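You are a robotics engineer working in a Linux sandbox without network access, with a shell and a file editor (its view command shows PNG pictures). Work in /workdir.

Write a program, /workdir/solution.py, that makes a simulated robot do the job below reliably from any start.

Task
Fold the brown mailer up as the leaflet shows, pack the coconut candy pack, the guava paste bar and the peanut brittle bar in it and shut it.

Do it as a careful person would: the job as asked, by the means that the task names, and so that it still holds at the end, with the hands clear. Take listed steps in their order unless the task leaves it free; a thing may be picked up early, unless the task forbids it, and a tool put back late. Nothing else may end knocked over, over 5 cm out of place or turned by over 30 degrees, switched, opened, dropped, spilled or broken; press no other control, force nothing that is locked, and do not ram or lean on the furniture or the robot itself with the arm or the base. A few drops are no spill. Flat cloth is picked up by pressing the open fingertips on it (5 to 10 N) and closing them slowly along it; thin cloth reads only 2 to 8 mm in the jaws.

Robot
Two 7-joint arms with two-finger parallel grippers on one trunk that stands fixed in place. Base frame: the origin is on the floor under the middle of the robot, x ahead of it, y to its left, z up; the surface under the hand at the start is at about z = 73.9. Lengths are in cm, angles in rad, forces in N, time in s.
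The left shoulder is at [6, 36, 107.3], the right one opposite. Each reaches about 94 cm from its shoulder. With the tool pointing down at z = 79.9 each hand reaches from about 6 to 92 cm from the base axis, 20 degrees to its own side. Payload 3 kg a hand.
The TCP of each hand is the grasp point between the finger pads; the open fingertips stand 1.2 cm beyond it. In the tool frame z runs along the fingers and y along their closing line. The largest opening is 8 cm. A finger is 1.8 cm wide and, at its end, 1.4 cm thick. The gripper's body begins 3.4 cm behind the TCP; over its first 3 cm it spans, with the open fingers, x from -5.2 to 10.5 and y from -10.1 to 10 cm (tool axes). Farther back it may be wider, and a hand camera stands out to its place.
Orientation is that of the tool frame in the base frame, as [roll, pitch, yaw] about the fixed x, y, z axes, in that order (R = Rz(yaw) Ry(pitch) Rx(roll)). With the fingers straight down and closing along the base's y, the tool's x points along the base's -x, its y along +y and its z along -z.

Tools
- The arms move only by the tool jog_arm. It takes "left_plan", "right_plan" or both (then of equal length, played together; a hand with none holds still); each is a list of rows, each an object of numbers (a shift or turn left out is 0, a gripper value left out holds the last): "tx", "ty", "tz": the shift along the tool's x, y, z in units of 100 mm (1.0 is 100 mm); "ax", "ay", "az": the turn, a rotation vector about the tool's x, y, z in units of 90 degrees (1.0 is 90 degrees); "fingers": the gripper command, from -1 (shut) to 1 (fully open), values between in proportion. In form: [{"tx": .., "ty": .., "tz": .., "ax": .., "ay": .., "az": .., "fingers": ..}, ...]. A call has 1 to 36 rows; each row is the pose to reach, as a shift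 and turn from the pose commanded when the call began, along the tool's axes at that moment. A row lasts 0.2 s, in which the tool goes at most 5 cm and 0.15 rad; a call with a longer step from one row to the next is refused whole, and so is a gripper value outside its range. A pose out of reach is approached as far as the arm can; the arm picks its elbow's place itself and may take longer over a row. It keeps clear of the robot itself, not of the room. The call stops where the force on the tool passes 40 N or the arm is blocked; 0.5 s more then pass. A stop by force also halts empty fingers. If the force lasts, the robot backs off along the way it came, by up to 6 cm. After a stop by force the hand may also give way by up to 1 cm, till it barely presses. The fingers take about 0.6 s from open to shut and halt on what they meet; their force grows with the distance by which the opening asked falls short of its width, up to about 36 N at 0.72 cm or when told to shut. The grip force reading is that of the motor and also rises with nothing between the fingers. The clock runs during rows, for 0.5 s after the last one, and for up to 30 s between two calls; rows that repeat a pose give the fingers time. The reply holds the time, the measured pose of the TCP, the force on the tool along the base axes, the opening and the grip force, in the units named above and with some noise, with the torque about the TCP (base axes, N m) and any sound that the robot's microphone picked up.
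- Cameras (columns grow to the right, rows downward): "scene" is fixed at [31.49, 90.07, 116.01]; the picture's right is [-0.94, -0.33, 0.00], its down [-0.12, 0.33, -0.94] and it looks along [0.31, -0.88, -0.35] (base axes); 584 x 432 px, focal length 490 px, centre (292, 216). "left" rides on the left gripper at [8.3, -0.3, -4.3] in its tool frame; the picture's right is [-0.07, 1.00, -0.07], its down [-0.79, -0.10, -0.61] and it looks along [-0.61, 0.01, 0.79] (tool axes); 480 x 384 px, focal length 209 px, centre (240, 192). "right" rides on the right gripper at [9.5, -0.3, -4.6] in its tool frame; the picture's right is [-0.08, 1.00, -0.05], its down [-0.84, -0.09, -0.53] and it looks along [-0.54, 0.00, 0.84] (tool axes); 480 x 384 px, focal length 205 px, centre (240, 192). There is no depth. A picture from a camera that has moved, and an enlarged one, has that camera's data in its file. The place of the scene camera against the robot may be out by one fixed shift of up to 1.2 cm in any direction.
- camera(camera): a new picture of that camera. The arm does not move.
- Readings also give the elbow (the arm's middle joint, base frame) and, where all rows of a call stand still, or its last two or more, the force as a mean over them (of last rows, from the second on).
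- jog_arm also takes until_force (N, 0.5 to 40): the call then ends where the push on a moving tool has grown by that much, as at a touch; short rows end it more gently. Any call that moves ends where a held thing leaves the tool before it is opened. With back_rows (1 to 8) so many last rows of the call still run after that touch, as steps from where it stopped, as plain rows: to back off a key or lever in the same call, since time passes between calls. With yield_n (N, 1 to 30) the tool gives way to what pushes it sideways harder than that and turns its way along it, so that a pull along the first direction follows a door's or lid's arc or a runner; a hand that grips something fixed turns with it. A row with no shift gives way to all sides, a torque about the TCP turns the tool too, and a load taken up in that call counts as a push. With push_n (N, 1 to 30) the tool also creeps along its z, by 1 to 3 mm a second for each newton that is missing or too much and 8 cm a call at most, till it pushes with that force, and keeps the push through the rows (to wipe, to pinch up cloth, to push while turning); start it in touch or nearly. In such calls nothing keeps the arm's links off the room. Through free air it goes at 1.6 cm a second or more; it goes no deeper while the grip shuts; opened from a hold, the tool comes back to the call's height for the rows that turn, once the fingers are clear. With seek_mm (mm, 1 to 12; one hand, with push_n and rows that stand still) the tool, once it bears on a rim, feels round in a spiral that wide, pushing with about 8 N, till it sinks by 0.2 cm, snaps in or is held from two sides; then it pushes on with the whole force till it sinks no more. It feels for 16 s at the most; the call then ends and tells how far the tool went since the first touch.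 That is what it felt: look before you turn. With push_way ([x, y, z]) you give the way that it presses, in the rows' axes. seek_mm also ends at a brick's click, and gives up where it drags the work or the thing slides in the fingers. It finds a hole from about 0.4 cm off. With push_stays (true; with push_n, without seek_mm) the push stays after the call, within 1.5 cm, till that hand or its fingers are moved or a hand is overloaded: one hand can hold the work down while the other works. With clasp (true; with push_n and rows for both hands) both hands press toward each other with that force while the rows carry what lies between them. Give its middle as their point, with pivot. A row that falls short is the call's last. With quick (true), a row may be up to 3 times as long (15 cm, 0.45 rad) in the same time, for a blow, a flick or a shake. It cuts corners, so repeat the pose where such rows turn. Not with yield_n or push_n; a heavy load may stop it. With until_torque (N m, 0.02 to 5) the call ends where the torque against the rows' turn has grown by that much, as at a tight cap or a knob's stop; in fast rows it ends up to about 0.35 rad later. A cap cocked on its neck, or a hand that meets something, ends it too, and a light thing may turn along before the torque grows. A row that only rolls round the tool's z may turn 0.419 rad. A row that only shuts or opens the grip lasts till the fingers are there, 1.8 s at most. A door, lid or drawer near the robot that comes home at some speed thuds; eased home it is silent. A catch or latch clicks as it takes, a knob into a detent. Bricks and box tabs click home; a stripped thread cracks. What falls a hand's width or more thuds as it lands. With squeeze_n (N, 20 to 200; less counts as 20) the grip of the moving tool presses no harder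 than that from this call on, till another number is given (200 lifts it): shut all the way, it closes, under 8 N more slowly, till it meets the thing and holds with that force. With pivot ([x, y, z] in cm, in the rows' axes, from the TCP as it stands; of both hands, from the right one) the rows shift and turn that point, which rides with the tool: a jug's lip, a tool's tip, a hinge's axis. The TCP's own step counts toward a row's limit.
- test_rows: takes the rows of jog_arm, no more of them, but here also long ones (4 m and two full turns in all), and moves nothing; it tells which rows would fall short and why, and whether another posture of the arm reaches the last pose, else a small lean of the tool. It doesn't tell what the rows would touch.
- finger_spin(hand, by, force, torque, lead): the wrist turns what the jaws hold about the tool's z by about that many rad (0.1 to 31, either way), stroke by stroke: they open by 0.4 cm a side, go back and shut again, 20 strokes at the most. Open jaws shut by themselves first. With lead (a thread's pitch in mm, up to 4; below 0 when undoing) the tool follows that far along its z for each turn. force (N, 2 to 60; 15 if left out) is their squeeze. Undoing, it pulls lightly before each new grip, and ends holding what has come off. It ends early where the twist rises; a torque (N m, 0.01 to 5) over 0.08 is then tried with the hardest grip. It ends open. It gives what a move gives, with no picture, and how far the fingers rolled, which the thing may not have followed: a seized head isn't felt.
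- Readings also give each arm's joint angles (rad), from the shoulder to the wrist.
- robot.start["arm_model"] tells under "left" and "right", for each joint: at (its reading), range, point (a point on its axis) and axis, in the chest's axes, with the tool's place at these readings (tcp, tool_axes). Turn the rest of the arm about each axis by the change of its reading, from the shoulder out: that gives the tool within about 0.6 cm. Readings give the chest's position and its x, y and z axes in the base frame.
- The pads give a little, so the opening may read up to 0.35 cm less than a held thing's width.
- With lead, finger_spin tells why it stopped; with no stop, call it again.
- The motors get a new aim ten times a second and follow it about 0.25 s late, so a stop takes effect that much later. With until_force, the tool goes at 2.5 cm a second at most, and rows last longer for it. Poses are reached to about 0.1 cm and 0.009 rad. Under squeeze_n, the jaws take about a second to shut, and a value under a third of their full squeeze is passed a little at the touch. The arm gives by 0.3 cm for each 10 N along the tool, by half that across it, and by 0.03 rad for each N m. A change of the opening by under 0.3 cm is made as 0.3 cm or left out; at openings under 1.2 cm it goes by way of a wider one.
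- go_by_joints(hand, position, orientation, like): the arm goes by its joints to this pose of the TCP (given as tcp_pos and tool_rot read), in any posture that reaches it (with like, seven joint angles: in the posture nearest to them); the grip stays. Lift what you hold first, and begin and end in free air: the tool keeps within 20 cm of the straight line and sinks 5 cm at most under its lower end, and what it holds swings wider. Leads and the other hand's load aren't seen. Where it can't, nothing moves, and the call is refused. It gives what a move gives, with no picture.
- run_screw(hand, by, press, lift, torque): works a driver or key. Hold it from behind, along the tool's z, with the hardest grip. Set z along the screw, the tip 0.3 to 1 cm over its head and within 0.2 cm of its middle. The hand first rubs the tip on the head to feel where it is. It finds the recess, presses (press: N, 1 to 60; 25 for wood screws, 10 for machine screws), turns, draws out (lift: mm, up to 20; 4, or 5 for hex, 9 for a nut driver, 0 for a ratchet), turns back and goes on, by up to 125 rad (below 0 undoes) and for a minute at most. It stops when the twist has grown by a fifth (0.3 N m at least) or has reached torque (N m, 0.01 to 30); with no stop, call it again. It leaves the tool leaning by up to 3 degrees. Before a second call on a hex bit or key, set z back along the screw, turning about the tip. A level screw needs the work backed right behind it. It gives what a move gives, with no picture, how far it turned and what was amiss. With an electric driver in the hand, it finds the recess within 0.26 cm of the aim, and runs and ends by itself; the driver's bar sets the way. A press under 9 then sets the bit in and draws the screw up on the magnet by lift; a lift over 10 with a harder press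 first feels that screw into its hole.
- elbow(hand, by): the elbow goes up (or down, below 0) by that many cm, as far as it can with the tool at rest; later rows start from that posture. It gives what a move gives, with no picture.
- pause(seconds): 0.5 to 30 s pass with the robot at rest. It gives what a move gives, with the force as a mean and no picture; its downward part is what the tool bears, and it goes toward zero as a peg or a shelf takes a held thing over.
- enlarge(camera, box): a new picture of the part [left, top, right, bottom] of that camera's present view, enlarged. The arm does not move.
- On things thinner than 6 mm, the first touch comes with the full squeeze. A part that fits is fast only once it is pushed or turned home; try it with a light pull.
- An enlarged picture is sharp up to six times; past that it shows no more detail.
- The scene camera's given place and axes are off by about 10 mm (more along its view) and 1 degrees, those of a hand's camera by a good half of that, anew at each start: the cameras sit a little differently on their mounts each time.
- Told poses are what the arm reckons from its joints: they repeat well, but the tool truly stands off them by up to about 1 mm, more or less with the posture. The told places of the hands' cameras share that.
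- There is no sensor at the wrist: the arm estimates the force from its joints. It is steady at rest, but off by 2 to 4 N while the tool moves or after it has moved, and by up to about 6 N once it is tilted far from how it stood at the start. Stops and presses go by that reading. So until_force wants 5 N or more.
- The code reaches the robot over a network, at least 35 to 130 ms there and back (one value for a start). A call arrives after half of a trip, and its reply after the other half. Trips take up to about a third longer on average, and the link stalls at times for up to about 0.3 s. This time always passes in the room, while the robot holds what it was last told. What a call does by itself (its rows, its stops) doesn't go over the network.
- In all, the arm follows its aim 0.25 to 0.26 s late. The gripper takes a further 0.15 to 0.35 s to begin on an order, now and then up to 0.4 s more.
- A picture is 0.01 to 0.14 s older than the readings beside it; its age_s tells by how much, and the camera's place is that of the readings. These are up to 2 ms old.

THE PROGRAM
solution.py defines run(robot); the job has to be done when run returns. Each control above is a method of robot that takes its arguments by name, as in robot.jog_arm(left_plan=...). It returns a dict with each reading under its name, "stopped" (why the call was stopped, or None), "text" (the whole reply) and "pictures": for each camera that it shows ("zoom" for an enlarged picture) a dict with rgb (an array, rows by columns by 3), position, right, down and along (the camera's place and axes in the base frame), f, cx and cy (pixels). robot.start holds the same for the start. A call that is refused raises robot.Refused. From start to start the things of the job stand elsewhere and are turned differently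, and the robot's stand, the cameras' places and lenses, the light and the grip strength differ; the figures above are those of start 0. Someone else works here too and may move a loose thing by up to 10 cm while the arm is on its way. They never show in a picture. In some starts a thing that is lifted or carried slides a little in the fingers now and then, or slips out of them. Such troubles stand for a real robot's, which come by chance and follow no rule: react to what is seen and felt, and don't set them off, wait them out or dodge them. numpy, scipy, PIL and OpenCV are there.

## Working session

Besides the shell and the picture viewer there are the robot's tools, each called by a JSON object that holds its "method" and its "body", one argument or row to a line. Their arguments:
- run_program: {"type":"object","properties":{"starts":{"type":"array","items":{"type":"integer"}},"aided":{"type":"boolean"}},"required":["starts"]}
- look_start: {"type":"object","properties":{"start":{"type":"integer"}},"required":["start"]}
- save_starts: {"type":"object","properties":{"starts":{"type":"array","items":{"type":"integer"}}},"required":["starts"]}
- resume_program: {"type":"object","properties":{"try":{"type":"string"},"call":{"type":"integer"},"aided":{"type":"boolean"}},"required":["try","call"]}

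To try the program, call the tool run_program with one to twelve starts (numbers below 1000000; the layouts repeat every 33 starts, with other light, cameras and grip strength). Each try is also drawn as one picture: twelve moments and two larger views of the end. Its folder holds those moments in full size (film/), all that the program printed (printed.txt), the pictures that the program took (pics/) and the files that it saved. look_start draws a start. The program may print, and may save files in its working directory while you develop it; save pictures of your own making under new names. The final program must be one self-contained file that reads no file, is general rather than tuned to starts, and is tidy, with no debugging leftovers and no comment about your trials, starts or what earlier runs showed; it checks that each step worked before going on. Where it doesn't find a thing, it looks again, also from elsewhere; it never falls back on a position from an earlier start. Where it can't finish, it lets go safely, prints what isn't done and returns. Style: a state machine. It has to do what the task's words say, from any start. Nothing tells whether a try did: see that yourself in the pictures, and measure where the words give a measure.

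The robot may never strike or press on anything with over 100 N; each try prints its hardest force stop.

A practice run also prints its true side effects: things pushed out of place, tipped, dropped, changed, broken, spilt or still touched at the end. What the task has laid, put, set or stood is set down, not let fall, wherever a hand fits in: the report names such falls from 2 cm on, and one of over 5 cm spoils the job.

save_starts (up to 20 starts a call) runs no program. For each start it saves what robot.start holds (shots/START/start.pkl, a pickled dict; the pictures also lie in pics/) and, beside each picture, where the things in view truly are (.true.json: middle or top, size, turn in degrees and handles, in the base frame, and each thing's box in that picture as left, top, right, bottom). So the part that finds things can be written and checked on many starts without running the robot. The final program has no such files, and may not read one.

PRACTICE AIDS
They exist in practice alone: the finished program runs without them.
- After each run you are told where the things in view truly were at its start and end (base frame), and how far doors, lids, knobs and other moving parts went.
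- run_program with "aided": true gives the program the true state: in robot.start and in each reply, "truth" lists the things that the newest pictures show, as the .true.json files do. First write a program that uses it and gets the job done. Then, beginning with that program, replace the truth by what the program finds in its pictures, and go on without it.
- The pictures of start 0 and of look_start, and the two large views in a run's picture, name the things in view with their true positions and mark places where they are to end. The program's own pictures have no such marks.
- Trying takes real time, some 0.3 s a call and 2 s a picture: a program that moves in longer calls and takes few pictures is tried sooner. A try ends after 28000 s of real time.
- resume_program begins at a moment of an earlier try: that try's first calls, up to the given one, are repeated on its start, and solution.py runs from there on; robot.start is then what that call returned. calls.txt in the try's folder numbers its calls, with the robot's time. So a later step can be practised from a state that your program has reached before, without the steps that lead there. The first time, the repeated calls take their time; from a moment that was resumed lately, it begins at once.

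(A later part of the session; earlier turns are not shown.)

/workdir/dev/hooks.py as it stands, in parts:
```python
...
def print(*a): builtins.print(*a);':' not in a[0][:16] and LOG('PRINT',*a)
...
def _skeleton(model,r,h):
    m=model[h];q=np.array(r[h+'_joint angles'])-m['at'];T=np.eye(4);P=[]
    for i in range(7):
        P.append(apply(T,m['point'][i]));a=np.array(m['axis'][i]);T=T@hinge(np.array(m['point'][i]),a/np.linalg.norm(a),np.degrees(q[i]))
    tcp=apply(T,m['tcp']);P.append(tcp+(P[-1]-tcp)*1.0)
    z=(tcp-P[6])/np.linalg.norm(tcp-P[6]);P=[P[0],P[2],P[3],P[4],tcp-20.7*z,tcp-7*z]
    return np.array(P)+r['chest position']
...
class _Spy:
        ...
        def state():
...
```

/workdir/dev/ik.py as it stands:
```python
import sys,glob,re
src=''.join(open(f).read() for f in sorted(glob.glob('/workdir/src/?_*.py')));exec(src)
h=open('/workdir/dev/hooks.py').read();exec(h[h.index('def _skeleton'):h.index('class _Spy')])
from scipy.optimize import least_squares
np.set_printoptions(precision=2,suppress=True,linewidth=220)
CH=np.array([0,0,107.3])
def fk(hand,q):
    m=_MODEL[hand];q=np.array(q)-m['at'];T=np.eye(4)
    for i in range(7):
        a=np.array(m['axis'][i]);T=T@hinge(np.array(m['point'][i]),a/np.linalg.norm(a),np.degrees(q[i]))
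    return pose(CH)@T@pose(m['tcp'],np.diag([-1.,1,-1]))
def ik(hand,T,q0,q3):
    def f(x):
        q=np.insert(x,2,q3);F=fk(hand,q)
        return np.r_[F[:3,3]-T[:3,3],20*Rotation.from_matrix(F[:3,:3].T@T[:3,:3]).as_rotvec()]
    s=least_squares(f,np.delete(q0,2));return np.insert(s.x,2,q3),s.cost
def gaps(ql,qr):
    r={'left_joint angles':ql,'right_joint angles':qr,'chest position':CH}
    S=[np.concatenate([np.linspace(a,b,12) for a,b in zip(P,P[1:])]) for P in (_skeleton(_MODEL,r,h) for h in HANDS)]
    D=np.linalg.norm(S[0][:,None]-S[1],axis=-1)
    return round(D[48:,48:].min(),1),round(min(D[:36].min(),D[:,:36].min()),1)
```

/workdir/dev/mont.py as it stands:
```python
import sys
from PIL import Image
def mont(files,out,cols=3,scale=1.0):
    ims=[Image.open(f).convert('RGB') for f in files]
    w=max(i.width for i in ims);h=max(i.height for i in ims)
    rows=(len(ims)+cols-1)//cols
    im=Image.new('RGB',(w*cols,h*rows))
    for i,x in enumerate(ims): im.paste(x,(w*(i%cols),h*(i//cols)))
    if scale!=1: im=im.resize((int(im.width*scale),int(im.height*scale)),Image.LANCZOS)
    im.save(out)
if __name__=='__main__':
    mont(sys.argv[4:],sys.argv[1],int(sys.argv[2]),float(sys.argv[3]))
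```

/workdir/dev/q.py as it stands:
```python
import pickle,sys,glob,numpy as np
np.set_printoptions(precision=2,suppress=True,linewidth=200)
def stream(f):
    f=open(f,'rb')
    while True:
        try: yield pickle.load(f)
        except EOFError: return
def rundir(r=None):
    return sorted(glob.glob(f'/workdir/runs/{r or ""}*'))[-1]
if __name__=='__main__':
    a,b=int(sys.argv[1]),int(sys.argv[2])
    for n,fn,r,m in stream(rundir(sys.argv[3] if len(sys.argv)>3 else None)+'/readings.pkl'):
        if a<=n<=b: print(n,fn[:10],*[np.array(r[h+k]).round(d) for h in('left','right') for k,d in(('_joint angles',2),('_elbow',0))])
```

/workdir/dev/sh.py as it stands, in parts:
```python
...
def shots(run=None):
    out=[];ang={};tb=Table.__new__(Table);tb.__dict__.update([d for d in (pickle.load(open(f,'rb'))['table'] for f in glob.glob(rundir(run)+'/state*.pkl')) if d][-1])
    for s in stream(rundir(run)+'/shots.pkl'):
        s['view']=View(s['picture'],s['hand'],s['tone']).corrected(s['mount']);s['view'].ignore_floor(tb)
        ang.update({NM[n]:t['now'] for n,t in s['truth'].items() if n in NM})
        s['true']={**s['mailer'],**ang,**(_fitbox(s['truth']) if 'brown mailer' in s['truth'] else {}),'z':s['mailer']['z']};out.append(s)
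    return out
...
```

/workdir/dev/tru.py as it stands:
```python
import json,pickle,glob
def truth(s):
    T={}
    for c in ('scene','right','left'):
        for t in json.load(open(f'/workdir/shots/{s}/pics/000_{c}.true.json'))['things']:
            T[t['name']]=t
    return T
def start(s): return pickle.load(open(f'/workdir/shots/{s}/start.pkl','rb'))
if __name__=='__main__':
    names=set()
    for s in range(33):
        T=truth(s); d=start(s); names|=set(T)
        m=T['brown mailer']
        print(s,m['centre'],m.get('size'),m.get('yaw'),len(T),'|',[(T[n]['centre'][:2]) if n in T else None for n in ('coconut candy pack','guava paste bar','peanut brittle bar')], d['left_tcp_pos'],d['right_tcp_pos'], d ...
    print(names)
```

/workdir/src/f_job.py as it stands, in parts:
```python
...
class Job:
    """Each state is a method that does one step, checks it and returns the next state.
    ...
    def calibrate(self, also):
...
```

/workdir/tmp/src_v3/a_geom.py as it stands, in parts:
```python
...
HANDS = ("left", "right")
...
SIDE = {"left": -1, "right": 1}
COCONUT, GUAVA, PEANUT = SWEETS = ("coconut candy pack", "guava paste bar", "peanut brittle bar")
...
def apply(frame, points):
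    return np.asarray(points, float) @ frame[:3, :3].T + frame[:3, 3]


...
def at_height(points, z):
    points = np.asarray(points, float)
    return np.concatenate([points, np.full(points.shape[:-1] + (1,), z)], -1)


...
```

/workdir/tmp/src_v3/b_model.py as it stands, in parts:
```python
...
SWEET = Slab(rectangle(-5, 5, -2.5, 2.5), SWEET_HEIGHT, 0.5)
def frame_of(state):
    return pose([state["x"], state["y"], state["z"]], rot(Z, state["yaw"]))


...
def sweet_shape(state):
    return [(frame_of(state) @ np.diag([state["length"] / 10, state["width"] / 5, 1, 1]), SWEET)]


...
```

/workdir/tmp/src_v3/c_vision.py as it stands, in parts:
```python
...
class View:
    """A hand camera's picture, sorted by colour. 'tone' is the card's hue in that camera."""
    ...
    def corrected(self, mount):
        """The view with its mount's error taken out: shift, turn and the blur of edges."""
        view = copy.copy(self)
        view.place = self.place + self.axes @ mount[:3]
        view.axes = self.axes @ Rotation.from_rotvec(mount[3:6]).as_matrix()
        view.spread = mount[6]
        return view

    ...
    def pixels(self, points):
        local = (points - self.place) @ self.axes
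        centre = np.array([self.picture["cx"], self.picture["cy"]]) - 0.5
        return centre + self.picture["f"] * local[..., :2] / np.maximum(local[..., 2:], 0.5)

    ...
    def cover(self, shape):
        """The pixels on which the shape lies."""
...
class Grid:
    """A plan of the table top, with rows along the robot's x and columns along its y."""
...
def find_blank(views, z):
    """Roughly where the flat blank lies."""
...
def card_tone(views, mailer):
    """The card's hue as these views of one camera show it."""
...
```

{"method": "run_program", "body": {
  "starts": [59,62],
  "aided": true
}}

```text
start 59: the program ran to its end; ended at 82 s after 66 calls; force stops 0; side effects: none; picture: runs/100_start59/film.png
truly, at the start (base frame, cm): brown mailer middle [54.3, -10.6, 74.5], turned 126.0 degrees; coconut candy pack middle [46.6, -52.5, 75.2]; brown mailer inside top [54.0, -10.9, 74.7], turned 126.0 degrees; guava paste bar middle [21.7, -60.8, 75.2], turned -123.0 degrees; peanut brittle bar middle [48.5, 18.6, 75.2], turned 136.0 degrees; leaflet middle [88.5, 5.0, 87.6], turned -97.0 degrees; brown mailer left lid wing middle [46.1, -30.9, 74.5], turned to 0.0 degrees (shut 90.0, open 0.0); brown mailer front wall middle [61.9, -5.1, 74.5], turned to 0.0 degrees (shut 90.0, open 0.0); brown mailer right front ear middle [54.7, 4.5, 74.5], turned to -0.0 degrees (shut 90.0, open 0.0); brown mailer left back ear middle [53.9, -25.8, 74.5], turned to 0.0 degrees (shut 90.0, open 0.0); brown mailer tuck flap middle [32.1, -26.9, 74.5], turned to -0.0 degrees (shut 90.0, open 0.0); brown mailer lid middle [39.2, -21.6, 74.5], turned to -0.0 degrees (shut 90.0, open 0.0); brown mailer left front ear middle [68.9, -14.9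, 74.5], turned to -0.0 degrees (shut 90.0, open 0.0); brown mailer right outer wall middle [46.3, 0.3, 74.5], turned to -0.0 degrees (shut 90.0, open 0.0); brown mailer back wall middle [46.7, -16.2, 74.5], turned to -0.0 degrees (shut 90.0, open 0.0); brown mailer left wall top middle [64.7, -24.9, 74.5], turned to 0.0 degrees (shut 90.0, open 0.0)
truly, at the end (base frame, cm): brown mailer middle [54.3, -10.6, 74.5], turned 126.0 degrees; coconut candy pack middle [46.6, -52.5, 75.2]; brown mailer inside top [54.0, -10.9, 74.7], turned 126.0 degrees; guava paste bar middle [21.7, -60.8, 75.2], turned -123.0 degrees; peanut brittle bar middle [48.5, 18.6, 75.2], turned 136.0 degrees
truly, parts that move: brown mailer left lid wing turns from 90 (shut) to 0 (open) degrees: 0 at the start, 0 to 0 on the way, 0 at the end; brown mailer front wall turns from 90 (shut) to 0 (open) degrees: 0 at the start, 0 to 0 on the way, 0 at the end; brown mailer right front ear turns from 90 (shut) to 0 (open) degrees: -0 at the start, -0 to -0 on the way, -0 at the end; brown mailer left back ear turns from 90 (shut) to 0 (open) degrees: 0 at the start, 0 to 0 on the way, 0 at the end; brown mailer tuck flap turns from 90 (shut) to 0 (open) degrees: -0 at the start, -0 to -0 on the way, -0 at the end; brown mailer lid turns from 90 (shut) to 0 (open) degrees: -0 at the start, -0 to -0 on the way, -0 at the end; brown mailer left front ear turns from 90 (shut) to 0 (open) degrees: -0 at the start, -0 to -0 on the way, -0 at the end; brown mailer right outer wall turns from 90 (shut) to 0 (open) degrees: -0 at the start, -0 to -0 on the way, -0 at the end
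survey: not all the sweets are to be seen
survey: not all the sweets are to be seen
survey: not all the sweets are to be seen
survey: not all the sweets are to be seen
Not done: back wall, left ears, right ears, left wall, right wall, coconut candy pack, guava paste bar, peanut brittle bar, left wing, right wing, lid.

start 62: the program ran to its end; ended at 237 s after 124 calls; force stops 5, the hardest at 47 N; side effects: sweets box front is still touched; picture: runs/100_start62/film.png
truly, at the start (base frame, cm): brown mailer middle [54.1, -3.7, 75.0], turned 22.0 degrees; coconut candy pack middle [51.2, -33.4, 75.7]; brown mailer inside top [54.0, -3.4, 75.1], turned 22.0 degrees; guava paste bar middle [50.8, -43.3, 75.7], turned 84.0 degrees; peanut brittle bar middle [39.0, 43.9, 75.6], turned 153.0 degrees; brown mailer right back ear middle [61.7, 9.4, 75.0], turned to 0.0 degrees (shut 90.0, open 0.0); brown mailer right lid wing middle [57.7, 17.8, 75.0], turned to 0.0 degrees (shut 90.0, open 0.0); brown mailer right wall top middle [70.5, 3.0, 75.0], turned to 0.0 degrees (shut 90.0, open 0.0); brown mailer right outer wall middle [66.7, 1.5, 75.0], turned to -0.0 degrees (shut 90.0, open 0.0); brown mailer right inner wall middle [74.2, 4.6, 75.0], turned to 0.0 degrees (shut 90.0, open 0.0); brown mailer back wall middle [50.5, 5.0, 75.0], turned to -0.0 degrees (shut 90.0, open 0.0); brown mailer lid middle [47.0, 13.5, 75.0], turned to -0.0 degrees (shut 90.0, open 0.0); brown mailer right front ear middle [68.8, -7.7, 75.0], turned to -0.0 degrees (shut 90.0, open 0.0); leaflet middle [84.2, 33.2, 88.1], turned -96.0 degrees; brown mailer tuck flap middle [43.6, 21.7, 75.0], turned to -0.0 degrees (shut 90.0, open 0.0); brown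 mailer left front ear middle [46.6, -16.9, 75.0], turned to -0.0 degrees (shut 90.0, open 0.0)
truly, at the end (base frame, cm): brown mailer middle [42.0, -2.6, 78.8], turned -90.0 degrees; coconut candy pack middle [64.0, -36.5, 75.7]; brown mailer inside top [41.8, -2.6, 78.4], turned -90.0 degrees; guava paste bar middle [51.0, -46.0, 75.7], turned 81.0 degrees; peanut brittle bar middle [39.0, 43.9, 75.6], turned 153.0 degrees; brown mailer left front ear middle [44.8, 9.4, 85.8], turned to 1.9 degrees (shut 90.0, open 0.0); brown mailer front wall middle [44.7, -2.6, 86.0], turned to -72.5 degrees (shut 90.0, open 0.0); brown mailer left outer wall middle [41.9, 11.0, 78.9], turned to -2.3 degrees (shut 90.0, open 0.0); brown mailer left wall top middle [41.8, 15.0, 79.0], turned to 0.0 degrees (shut 90.0, open 0.0); brown mailer left back ear middle [41.4, 9.4, 75.0], turned to 0.2 degrees (shut 90.0, open 0.0); brown mailer back wall middle [41.5, -2.7, 75.1], turned to 138.2 degrees (shut 90.0, open 0.0); brown mailer left lid wing middle [50.7, 8.8, 75.0], turned to 0.5 degrees (shut 90.0, open 0.0); brown mailer lid middle [50.7, -2.7, 75.0], turned to 0.4 degrees (shut 90.0, open 0.0); brown mailer left inner wall middle [41.7, 19.1, 79.0], turned to 0.0 degrees (shut 90.0, open 0.0); brown mailer right front ear middle [44.7, -14.6, 85.9], turned to 0.3 degrees (shut 90.0, open 0.0); brown mailer right inner wall middle [41.7, -24.3, 79.3], turned to -0.0 degrees (shut 90.0, open 0.0)
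truly, parts that move: brown mailer right back ear turns from 90 (shut) to 0 (open) degrees: 0 at the start, 0 to 0.2 on the way, 0.2 at the end; brown mailer right lid wing turns from 90 (shut) to 0 (open) degrees: 0 at the start, 0 to 0.5 on the way, -0 at the end; brown mailer right wall top turns from 90 (shut) to 0 (open) degrees: 0 at the start, 0 to 0 on the way, 0 at the end; brown mailer right outer wall turns from 90 (shut) to 0 (open) degrees: -0 at the start, -0.1 to 0.2 on the way, -0.1 at the end; brown mailer right inner wall turns from 90 (shut) to 0 (open) degrees: 0 at the start, 0 to 0 on the way, -0 at the end; brown mailer back wall turns from 90 (shut) to 0 (open) degrees: -0 at the start, -0 to 138.4 on the way, 138.2 at the end; brown mailer lid turns from 90 (shut) to 0 (open) degrees: -0 at the start, -0 to 0.4 on the way, 0.4 at the end; brown mailer right front ear turns from 90 (shut) to 0 (open) degrees: -0 at the start, -0 to 0.9 on the way, 0.3 at the end
fold_back: left hand out of reach, approached as far as the arm can: row 13 (row 13: the arm would meet the other arm; short by 0.9 cm and 0.0 rad)
recover: stopped in row 15 (left hand): the force on the tool passed its limit at 46 N (the readings are from after the stop); the commanded pose is now the measured one
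recover: stopped in row 7 (left hand): the force on the tool passed its limit at 44 N (the readings are from after the stop); the commanded pose is now the measured one
recover: stopped in row 7 (left hand): the force on the tool passed its limit at 47 N (the readings are from after the stop); the commanded pose is now the measured one
recover: stopped in row 6 (left hand): the force on the tool passed its limit at 44 N (the readings are from after the stop); the commanded pose is now the measured one
give_up: stopped in row 14 (left hand): the force on the tool passed its limit at 41 N (the readings are from after the stop); the commanded pose is now the measured one
Not done: back wall, left ears, right ears, left wall, right wall, coconut candy pack, guava paste bar, peanut brittle bar, left wing, right wing, lid.
```

```bash
cd /workdir && bash dev/brief.sh 2
```

```text
== /workdir/runs/100_start59/
survey#0 
   TROUBLE 10 survey>calibrate not all the sweets are to be seen
 recover#10 survey#12 
   TROUBLE 28 survey>calibrate not all the sweets are to be seen
 recover#28 survey#30 
   TROUBLE 46 survey>calibrate not all the sweets are to be seen
 recover#46 survey#48 
   TROUBLE 64 survey>calibrate not all the sweets are to be seen
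 give_up#64 END#66 t82 real78
== /workdir/runs/100_start62/
survey#0 feel_table#10 plan_slide#24 park_sweet#28 plan_slide#40 park_sweet#44 
   ! 51 pick {'stopped': 'stopped in row 4 (right hand): the held thing left the tool; the commanded pose is now the measured one'}
 plan_slide#57 slide_blank#61 plan_slide#68 slide_blank#72 plan_slide#79 slide_blank#83 lift_front#90 draw_to_work#101 fold_back#107 
   ! 109 fold_back {'left hand out of reach, approached as far as the arm can': 'row 13 (row 13: the arm would meet the other arm; short by 0.9 cm and 0.0 rad)'}
   TROUBLE 109 fold_back>go>move left hand out of reach, approached as far as the arm can: row 13 (row 13: the arm would meet the other arm; short by 0.9 cm and 0.0 rad) BW=122 FW=-32
 recover#109 
   ! 113 recover {'stopped': 'stopped in row 15 (left hand): the force on the tool passed its limit at 46 N (the readings are from after the stop); the commanded pose is now the measured one'}
   TROUBLE 113 recover>go>move stopped in row 15 (left hand): the force on the tool passed its limit at 46 N (the readings are from after the stop); the commanded pose is now the measured one BW=137 FW=-50 LOW=-2
 recover#113 
   ! 116 recover {'stopped': 'stopped in row 7 (left hand): the force on the tool passed its limit at 44 N (the readings are from after the stop); the commanded pose is now the measured one'}
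   TROUBLE 116 recover>go>move stopped in row 7 (left hand): the force on the tool passed its limit at 44 N (the readings are from after the stop); the commanded pose is now the measured one FW=-52
 recover#116 
   ! 119 recover {'stopped': 'stopped in row 7 (left hand): the force on the tool passed its limit at 47 N (the readings are from after the stop); the commanded pose is now the measured one'}
   TROUBLE 119 recover>go>move stopped in row 7 (left hand): the force on the tool passed its limit at 47 N (the readings are from after the stop); the commanded pose is now the measured one FW=-55
 recover#119 
   ! 122 recover {'stopped': 'stopped in row 6 (left hand): the force on the tool passed its limit at 44 N (the readings are from after the stop); the commanded pose is now the measured one'}
   TROUBLE 122 recover>go>move stopped in row 6 (left hand): the force on the tool passed its limit at 44 N (the readings are from after the stop); the commanded pose is now the measured one FW=-57
 give_up#122 
   ! 124 give_up {'stopped': 'stopped in row 14 (left hand): the force on the tool passed its limit at 41 N (the readings are from after the stop); the commanded pose is now the measured one'}
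   TROUBLE 124 give_up>go>move stopped in row 14 (left hand): the force on the tool passed its limit at 41 N (the readings are from after the stop); the commanded pose is now the measured one BW=138 FW=-73 LFE=2
work [ 44  -2 -90] [ 34.86  -3.5  -90.  ] left
 END#124 t237 real311
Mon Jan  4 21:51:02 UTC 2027
```

```bash
cd /workdir && ls runs/100_start59/pics | head -30 | tr '\n' ' '; cat dev/tv2.py | head -40; grep -n "^\(4[5-9]\|5[0-7]\|10[6-9]\) " runs/100_start62/detail.txt | cut -c1-170; python3 dev/q.py 106 109 100_start62
```

```text
000_left.json 000_left.png 000_right.json 000_right.png 000_scene.json 000_scene.png 004_left.json 004_left.png 005_right.json 005_right.png 007_left.json 007_left.png 008_right.json 008_right.png 011_left.json 011_left.png 012_right.json 012_right.png 018_left.json 018_left.png 019_right.json 019_right.png 021_left.json 021_left.png 022_right.json 022_right.png 025_left.json 025_left.png 026_right.json 026_right.png import sys,time;sys.path.insert(0,'dev')
from tru import *
exec(''.join(open(f).read() for f in sorted(glob.glob('src/?_*.py'))))
np.set_printoptions(precision=1,suppress=True,linewidth=200)
P3=lambda p:np.array([p[k] for k in('x','y','yaw')]);ims=[]
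for s in (1,6,19,26,29):
    t0=time.time()
    out,_=pickle.load(open(f'runs/075_start{s}/survey.pkl','rb'))
    J=Job.__new__(Job);V=[View(p,h) for tag,h,p,_,_ in out[2:]]
    J.mailer=find_blank(V,74.);J.tones={h:card_tone([v for v in V if v.hand==h],J.mailer) for h in HANDS}
    J.survey_views=[View(v.picture,v.hand,J.tones[v.hand]) for v in V]
    SW=SWEETS
    if s==26: SWEETS=(COCONUT,PEANUT)
    J.calibrate({'z':1.5});SWEETS=SW;T=J.table
    J.work=T.work_place();J.first,J.edge=T.edge_place(J.work);J.path=T.slide_path(J.mailer,J.edge)
    print(s,P3(J.work),P3(J.edge),J.first,len(J.path),T.stroke(J.path),[n[:5] for n in J.in_the_way()],round(time.time()-t0))
    im=np.zeros(T.room.shape+(3,),np.uint8);im[T.inside>0]=(40,120,40);im[T.room<0]=(90,90,90);need=room_needed(J.path,J.work);im[need]+=np.uint8([0,30,70])
    dr=lambda ps,c:cv2.polylines(im,[np.round(Grid.cells(p[:,:2])).astype(np.int32) for p in ps],True,c)
    dr(footprint(mailer_shape(J.mailer)),(255,255,255));dr(footprint(mailer_shape(J.edge)),(0,255,255));dr([apply(frame_of(J.work),at_height(HIGH_ZONE.corners,0))],(255,0,0))
    for n,q in J.sweets.items():
        dr(footprint(sweet_shape(q)),(0,0,255))
        if n in J.in_the_way():
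            p=T.parking_place('left' if q['y']>J.mailer['y'] else 'right',q,[o for o in J.sweets.values() if o is not q],need);q.update(x=p[0],y=p[1]);dr(footprint(sweet_shape(q)),(255,0,255))
    ims.append(cv2.resize(im[::-1,::-1],None,fx=1.3,fy=1.3))
cv2.imwrite('tmp/a.png',np.vstack([np.hstack(ims[:3]),np.hstack(ims[3:]+[ims[0]*0])]))
43:45 pick lF[-1 -1  1] R[-14.1 -26.3  24. ]F[0 1 2]w8.0 g65@2.2/2.1 q3:0.4,0.3  [-0.02 -0.00 -0.0 -0.1]
44:47 pick lF[-1 -1  0] R[-13.8 -26.4  11. ]F[-1  3  2]w8.0 g67@2.3/1.9 q3:0.4,0.3  [-0.03 0.01 -0.0 -0.0]
45:49 pick lF[-1 -2  0] R[-14.1 -26.3   3.5]F[0 1 0]w7.6 g69@2.2/0.8 q3:0.4,0.2  [-0.03 0.01 -0.0 -0.0]
46:50 pick lF[-1 -2  0] R[-14.1 -26.3   0.6]F[1 0 2]w7.6 g69@2.3/0.9 q3:0.4,0.2  [-0.03 0.01 -0.0 -0.0]
47:51 pick lF[-1 -2  0] R[-14.  -26.3   0.6]F[0 1 3]w3.07 g69@2.3/0.9 q3:0.4,0.2  [-0.03 0.01 -0.0 -0.0]
49:52 pick lF[-1 -2  0] R[-14.  -26.3   0.5]F[0 1 4]w3.07 g69@2.3/0.9 q3:0.4,0.2  [-0.03 0.01 -0.0 -0.0]
50:53 pick lF[-1 -1  0] R[-14.1 -26.3   4. ]F[ 1  0 -1]w3.07 g69@2.2/0.8 q3:0.4,0.2  [-0.03 0.01 -0.0 -0.0]
51:54 park_sweet lF[-1 -1  0] R[ -3.4 -34.    3.9]F[-1  1  1]w3.07 g70@2.4/0.8 q3:0.4,0.2  [-0.03 0.00 -0.0 -0.1]
52:55 park_sweet lF[-1 -2  0] R[ -3.4 -34.1   0.6]F[-1  0  3]w3.07 g71@2.4/0.8 q3:0.4,0.2  [-0.03 0.00 -0.0 -0.1]
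53:56 let_go lF[-1 -2  0] R[ -3.4 -34.1   0.6]F[-2  0  2]w5.97 g71@2.4/0.8 q3:0.4,0.2  [-0.03 0.00 -0.0 -0.1]
54:57 park_sweet lF[ 0 -1  0] R[ -3.4 -34.1   6.5]F[ 0  2 -1]w5.97 g70@4.9/2.4 q3:0.4,0.2  [-0.03 0.00 -0.0 -0.1]
104:106 look lF[1 0 2] R[18.1 -2.9 21. ]F[-1 -1  1]w8.0 g26@3.8/4.9 q3:1.8,-2.0  [-0.20 0.16 -0.0 0.4]
107:108 fold_back lF[1 1 2] R[ 6.7 19.1  0.5]F[ 1 -8 16]w0.0 g23@3.9/2.5 q3:1.8,-0.5  [-0.00 0.06 -0.0 -0.1]
108:109 fold_back L[-7.3 12.4 14.4]F[-2  1  8]w0.23 rF[ 1  2 11] g18@4.8/2.9 q3:2.7,-0.5 BW=122 FW=-32 [-0.06 9.29 4.8 -1.1 t122]
106 look [-0.93 -1.11  1.83  2.44  1.44  1.05 -1.7 ] [ -5.   8. 119.] [ 2.46  0.75 -2.    2.67  0.82  1.02 -1.23] [ -4. -18. 133.]
108 fold_back [-0.93 -1.11  1.83  2.44  1.44  1.05 -1.7 ] [ -5.   8. 119.] [ 0.77  0.88 -0.46  1.63  0.78  1.02 -3.22] [ 29. -18. 122.]
109 fold_back [-2.14 -0.38  2.67  2.07  0.25  0.74 -1.2 ] [ 19.  22. 134.] [ 0.77  0.88 -0.46  1.63  0.78  1.01 -3.22] [ 29. -18. 122.]
```

```bash
cd /workdir && cat > dev/sw.py <<'EOF'
exec(open('/workdir/dev/ik.py').read())
import pickle
def load(run):
    f=open(glob.glob(f'/workdir/runs/{run}*/readings.pkl')[0],'rb');R={}
    while 1:
        try: n,fn,r,m=pickle.load(f);R[n]=(fn,r,m)
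        except EOFError: return R
def swing(r,h):
    P=_skeleton(_MODEL,r,h);S,E,W=P[0],P[2],P[3]
    a=np.cross(Z,W-S);a/=np.linalg.norm(a);return (E-S)@a*SIDE[h]
if __name__=='__main__':
  for run in sys.argv[1:]:
    last=None;o=[]
    for n,(fn,r,m) in load(run).items():
        s=np.array([swing(r,h) for h in HANDS]);g=gaps(r['left_joint angles'],r['right_joint angles'])[1]
        if last is None or abs(s-last).max()>5 or (g<21 and g<lg-1): o.append(f'{n}{fn[:9]}({s[0]:.0f},{s[1]:.0f}'+(f' g{g:.0f})' if g<24 else ')'));last=s
        lg=g
    print(run,' '.join(o))
EOF
python3 dev/sw.py 100_start62 098 099 094; python3 -c "
import pickle,glob;d=pickle.load(open(glob.glob('/workdir/shots/*/start.pkl')[0],'rb'));print(d['arm_model']['left']['range'],d['arm_model']['right']['range'])"
```

```text
100_start62 1rise(-1,0) 8go_overhe(5,3) 11feel_tabl(-1,3) 17feel_tabl(7,3) 54park_swee(6,-3) 59go_overhe(6,3) 62slide_bla(-8,0) 69rise(-7,-7) 70go_overhe(8,-3) 73slide_bla(-1,3) 78slide_bla(-8,-2) 79slide_bla(-7,18) 80rise(14,31) 81go_overhe(20,17) 84slide_bla(30,9) 91rise(30,19) 92go_overhe(22,15) 95lift_fron(27,7 g22) 96press_fla(27,12 g18) 100lift_fron(30,0) 102draw_to(26,10 g21) 106look(26,20) 108fold_back(26,7 g23) 109fold_back(4,7 g18) 112recover(4,-12)
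098 1rise(-1,0) 8go_overhe(5,1) 11feel_tabl(-3,1) 17feel_tabl(6,1) 61slide_bla(-3,-0) 68rise(4,1) 73press_fla(-1,-3 g19) 78stand_fro(-4,0 g20) 85fold_back(-4,-7) 86fold_back(-3,-7 g20) 89fold_back(-3,2) 91look(-3,7) 93crease_ba(-3,1) 95crease_ba(2,-2) 112stand_fro(-4,1) 118pinch_rim(-4,-11) 123look(2,-11) 125fold_fron(-4,-11) 136fold_back(3,-11) 139pinch_rim(-5,-11) 143free(-5,-17) 146fold_fron(-5,-2) 149fold_fron(-5,11 g23) 150fold_back(-5,-16) 157fold_back(-5,14) 161raise_wal(-14,14) 163raise_wal(-5,13) 164raise_wal(-5,-1 g22) 168roll_wall(-5,2 g18) 180seat_wall(-5,-7) 181look(-5,-14) 187free(1,-10) 192raise_wal(-5,-11) 194raise_wal(2,-9) 228pick(0,6) 236lay_in(0,1 g18) 250lay_in(0,3 g17) 251lay_in(0,-6 g20) 253lay_in(0,12 g22) 256pinch_rim(0,-1 g20) 263pick(-6,-1) 265pick(1,-1) 271lay_in(0,-1 g18) 289lay_in(-1,-1 g18) 307lay_in(-2,-1 g18) 325lay_in(-3,-1 g18) 335withdraw(0,12)
099 221let_go(-1,-9) 222stand_bac(-1,-15) 223pack_swee(-6,-15) 226pick(-6,6) 236lay_in(-6,-1) 253lay_in(-6,7) 256lay_in(-6,13) 264pick(0,11) 279pinch_rim(-0,-1) 292fold_wing(-9,-1) 299fold_wing(4,-1) 302pinch_rim(-7,-1 g20) 306free(-7,13) 310fold_wing(-7,-11) 313fold_wing(-7,10 g19) 315fold_wing(-7,0) 317fold_wing(-7,-10) 324fold_wing(-7,10) 328stand_bac(15,13) 331lower_lid(15,-8) 332lower_lid(15,2) 335look(15,14) 337tuck_in(15,-2) 343look(8,-2) 345tuck_in(-12,-2) 351tuck_in(-6,-2 g23) 353tuck_in(-6,10) 360look(4,10)
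094 48draw_to(18,1 g22) 55fold_back(17,-1 g19) 65let_go(22,-1) 67crease_ba(-0,-1)
[[-2.86234, 2.86234], [-1.72788, 1.72788], [-2.86234, 2.86234], [0.10472, 3.03687], [-2.86234, 2.86234], [-0.57596, 3.12414], [-3.64774, 2.07694]] [[-2.86234, 2.86234], [-1.72788, 1.72788], [-2.86234, 2.86234], [0.10472, 3.03687], [-2.86234, 2.86234], [-0.57596, 3.12414], [-3.64774, 2.07694]]
```

```bash
cd /workdir && python3 dev/mont.py tmp/a.png 3 0.8 runs/100_start59/pics/0{05,08,12}_right.png runs/100_start59/pics/0{04,07,11}_left.png
```

```text
(no output)
```

View /workdir/tmp/a.png

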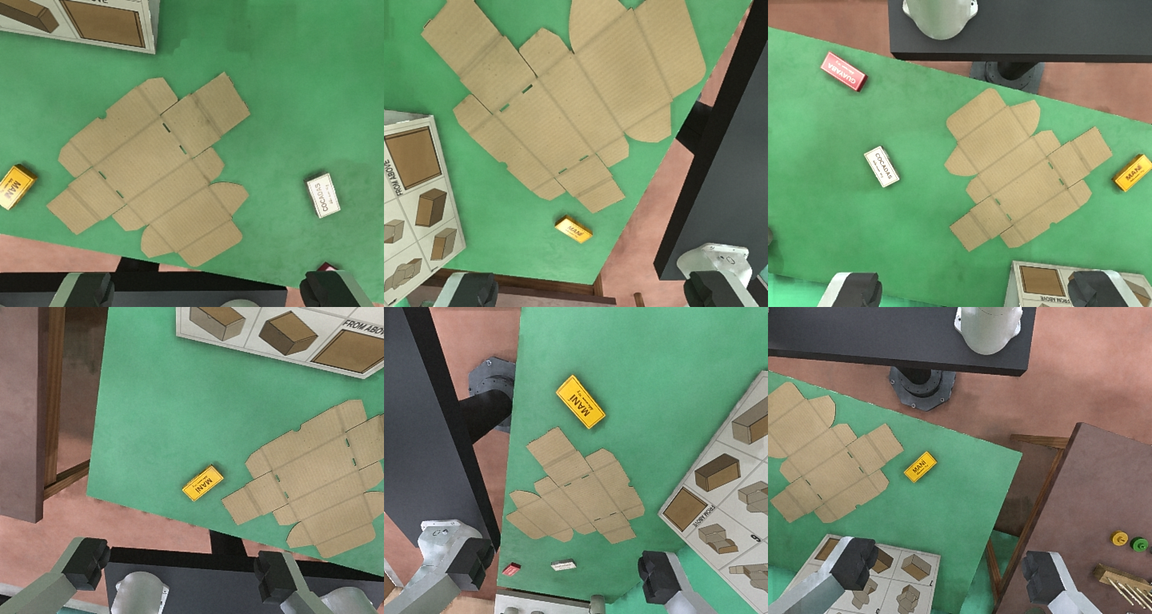

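```bash
cd /workdir && cat runs/100_start59/pics/012_right.json | head -c 600; echo; cat > dev/sv.py <<'EOF'
import sys,glob,json,time
exec(''.join(open(f).read() for f in sorted(glob.glob('/workdir/src/?_*.py'))))
np.set_printoptions(precision=2,suppress=True,linewidth=200)
def pic(f):
    d=json.load(open(f[:-3]+'json'));d['rgb']=cv2.imread(f)[...,::-1].copy();return d,f[:-4].split('_')[-1]
def survey(run,n=6):
    P=[pic(f) for f in sorted(glob.glob(f'/workdir/runs/{run}/pics/*.png'))[3:3+n]]
    V=[View(*p) for p in P];J=Job.__new__(Job)
    J.mailer=find_blank(V,74.);J.tones={h:card_tone([v for v in V if v.hand==h],J.mailer) for h in HANDS}
    J.survey_views=[View(v.picture,v.hand,J.tones[v.hand]) for v in V]
    return J
if __name__=='__main__':
    J=survey(sys.argv[1],int(sys.argv[2]))
    gs=Grid.search;fo=fit_outline
    def g2(*a): r=gs(*a);print('search',r);return r
    def f2(*a): r=fo(*a);print('fit',r.matched,r.share,{k:round(v,1) for k,v in r.state.items() if isinstance(k,str)});return r
    Grid.search=g2;fit_outline=f2
    J.calibrate({'z':1.5})
EOF
python3 dev/sv.py 100_start59 6 2>&1 | sed 's/np.float64//g' | grep -v "^  "
```

```text
{"position": [35.38, -31.18, 127.4], "right": [-0.0001, 0.9999, 0.0129], "down": [0.9901, -0.0017, 0.1404], "along": [0.1404, 0.0129, -0.99], "f": 229.5, "cx": 240.0, "cy": 192.0, "age_s": 0.047}
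fit 1265 0.9921568627450981 {'x': (54.3), 'y': (-10.7), 'yaw': (126.2), 'z': (74.4)}
search (np.float32(1.0027913), {'x': (48.5), 'y': (18.5), 'yaw': 132.0})
search (np.float32(1.6020081), {'x': (48.5), 'y': (18.5), 'yaw': 132.0})
fit 330 0.9939759036144579 {'z': (74.4), 'length': (10.5), 'width': (4.9), 'x': (48.5), 'y': (18.6), 'yaw': (136.1)}
search (np.float32(1.5927705), {'x': (46.5), 'y': (-53.0), 'yaw': 30.0})
fit 158 0.8777777777777778 {'z': (74.4), 'length': (10.4), 'width': (5.0), 'x': (46.6), 'y': (-52.7), 'yaw': (26.8)}
Traceback (most recent call last):
Trouble: not all the sweets are to be seen
```

```bash
cd /workdir && cat > tmp/t2.py <<'EOF'
__name__='x';exec(open('/workdir/dev/sv.py').read())
import pickle
def stats(v,s):
    m=v.cover(sweet_shape({**s,'length':9,'width':4}))>0
    px=v.pixels(apply(frame_of(s),at_height(SWEET.corners,1)))
    if px.min()<0 or px[:,0].max()>480 or px[:,1].max()>330 or m.sum()<60 or v.table[m].mean()>.3 or np.median(v.light[m])<3.5: return None
    return [np.median(v.red[m])-v.tone[0],np.median(v.blue[m])-v.tone[1],np.mean(v.red[m])-v.tone[0],np.mean(v.blue[m])-v.tone[1],*v.tone]
J=survey('100_start59');print(stats(J.survey_views[5],dict(x=21.7,y=-60.8,z=74.4,yaw=-123)))
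D={n:[] for n in SWEETS}
for f in glob.glob('/workdir/runs/*/shots.pkl'):
    f=open(f,'rb')
    while 1:
        try: d=pickle.load(f)
        except EOFError: break
        if 'tone' not in d or 'sweets' not in d or not set(d.get('fn',[]))&{'plan_slide','locate'}: continue
        v=View(d['picture'],d['hand'],d['tone']).corrected(d['mount'])
        for n,s in d['sweets'].items():
            if n in d['truth'] and np.hypot(*np.subtract(d['truth'][n]['centre'][:2],[s['x'],s['y']]))<.7:
                r=stats(v,s)
                if r: D[n].append(r)
for n,r in D.items():
    print(n,len(r));print(np.percentile(r,[0,5,50,95,100],axis=0).T)
EOF
python3 tmp/t2.py
```

```text
[np.float32(0.15048602), np.float32(0.2845434), np.float32(0.1765526), np.float32(0.26751435), np.float32(0.09515187), np.float32(-0.30512607)]
coconut candy pack 23
[[-0.19 -0.15 -0.13 -0.1  -0.1 ]
 [ 0.2   0.23  0.26  0.32  0.33]
 [-0.22 -0.16 -0.13 -0.1  -0.09]
 [ 0.19  0.22  0.25  0.32  0.32]
 [ 0.12  0.12  0.14  0.18  0.18]
 [-0.45 -0.45 -0.38 -0.38 -0.32]]
guava paste bar 23
[[ 0.45  0.58  0.83  0.98  1.05]
 [ 0.13  0.14  0.23  0.37  0.39]
 [ 0.46  0.58  0.69  0.78  0.84]
 [ 0.14  0.14  0.24  0.36  0.37]
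 [ 0.11  0.11  0.12  0.18  0.18]
 [-0.49 -0.49 -0.45 -0.38 -0.32]]
peanut brittle bar 26
[[ 0.02  0.02  0.09  0.11  0.11]
 [-1.35 -1.28 -1.12 -0.59 -0.58]
 [-0.01  0.01  0.09  0.12  0.13]
 [-1.33 -1.29 -1.1  -0.61 -0.6 ]
 [ 0.11  0.11  0.15  0.15  0.15]
 [-0.49 -0.49 -0.28 -0.24 -0.24]]
```

```bash
cd /workdir && cat > tmp/t3.py <<'EOF'
__name__='x';exec(open('/workdir/dev/sw.py').read())
for run,a,b,st in (('100_start62',49,57,57),('099',230,238,None),('098',226,239,None)):
    R=load(run);print(run,[(n,R[n][0][:4],R[n][1]['right_width'],R[n][1]['right_grip_force']) for n in range(a,b+1) if n in R])
print(pickle.load(open('/workdir/runs/100_start62/state57.pkl','rb'))['sweets'][COCONUT])
EOF
python3 tmp/t3.py; sed -n '50,53p' runs/100_start62/calls.txt | cut -c1-400; grep -n "^23[12]" runs/099_start5/calls.txt | cut -c1-300; grep -l "left the tool" runs/*/log.txt | wc -l;  grep -h "left the tool" runs/*/log.txt | awk '{print $3}' | sort | uniq -c
```

```text
100_start62 [(49, 'pick', 7.6, 0.0), (50, 'pick', 7.6, 0.1), (51, 'pick', 3.07, 3.7), (52, 'pick', 3.07, 2.7), (53, 'pick', 3.07, 2.8), (54, 'park', 3.07, 2.5), (55, 'park', 3.07, 2.1), (56, 'let_', 5.97, 0.0), (57, 'park', 5.97, 0.1)]
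099 [(230, 'pick', 8.0, 0.0), (231, 'pick', 8.0, 0.2), (232, 'pick', 3.22, 2.5), (233, 'pick', 3.22, 2.8), (235, 'lay_', 3.22, 2.6), (236, 'lay_', 3.22, 3.3), (237, 'let_', 6.12, 0.1), (238, 'lay_', 6.14, 0.1)]
098 [(226, 'look', 8.0, 0.0), (228, 'pick', 8.0, 0.2), (230, 'pick', 8.0, 0.1), (232, 'pick', 8.0, 0.0), (233, 'pick', 8.0, 0.0), (234, 'pick', 3.22, 2.5), (235, 'pick', 3.22, 2.6), (236, 'lay_', 3.22, 2.6), (237, 'lay_', 3.22, 2.4), (238, 'let_', 6.12, 0.1), (239, 'lay_', 6.14, 0.0)]
{'z': np.float64(74.86500000000001), 'length': np.float64(10.578054700575933), 'width': np.float64(5.251753425204091), 'x': np.float64(64.0), 'y': np.float64(-36.5), 'yaw': np.float64(-188.05125102686242)}
50 82.4 s jog_arm
51 84.2 s jog_arm
52 84.9 s jog_arm
53 86.3 s jog_arm
231:231 490.7 s jog_arm
232:232 492.6 s jog_arm
6
      2 in
      1 pack_sweet
      1 pack_sweet>go>_move>move
      1 pick
      2 roll_wall
      4 tool)
```

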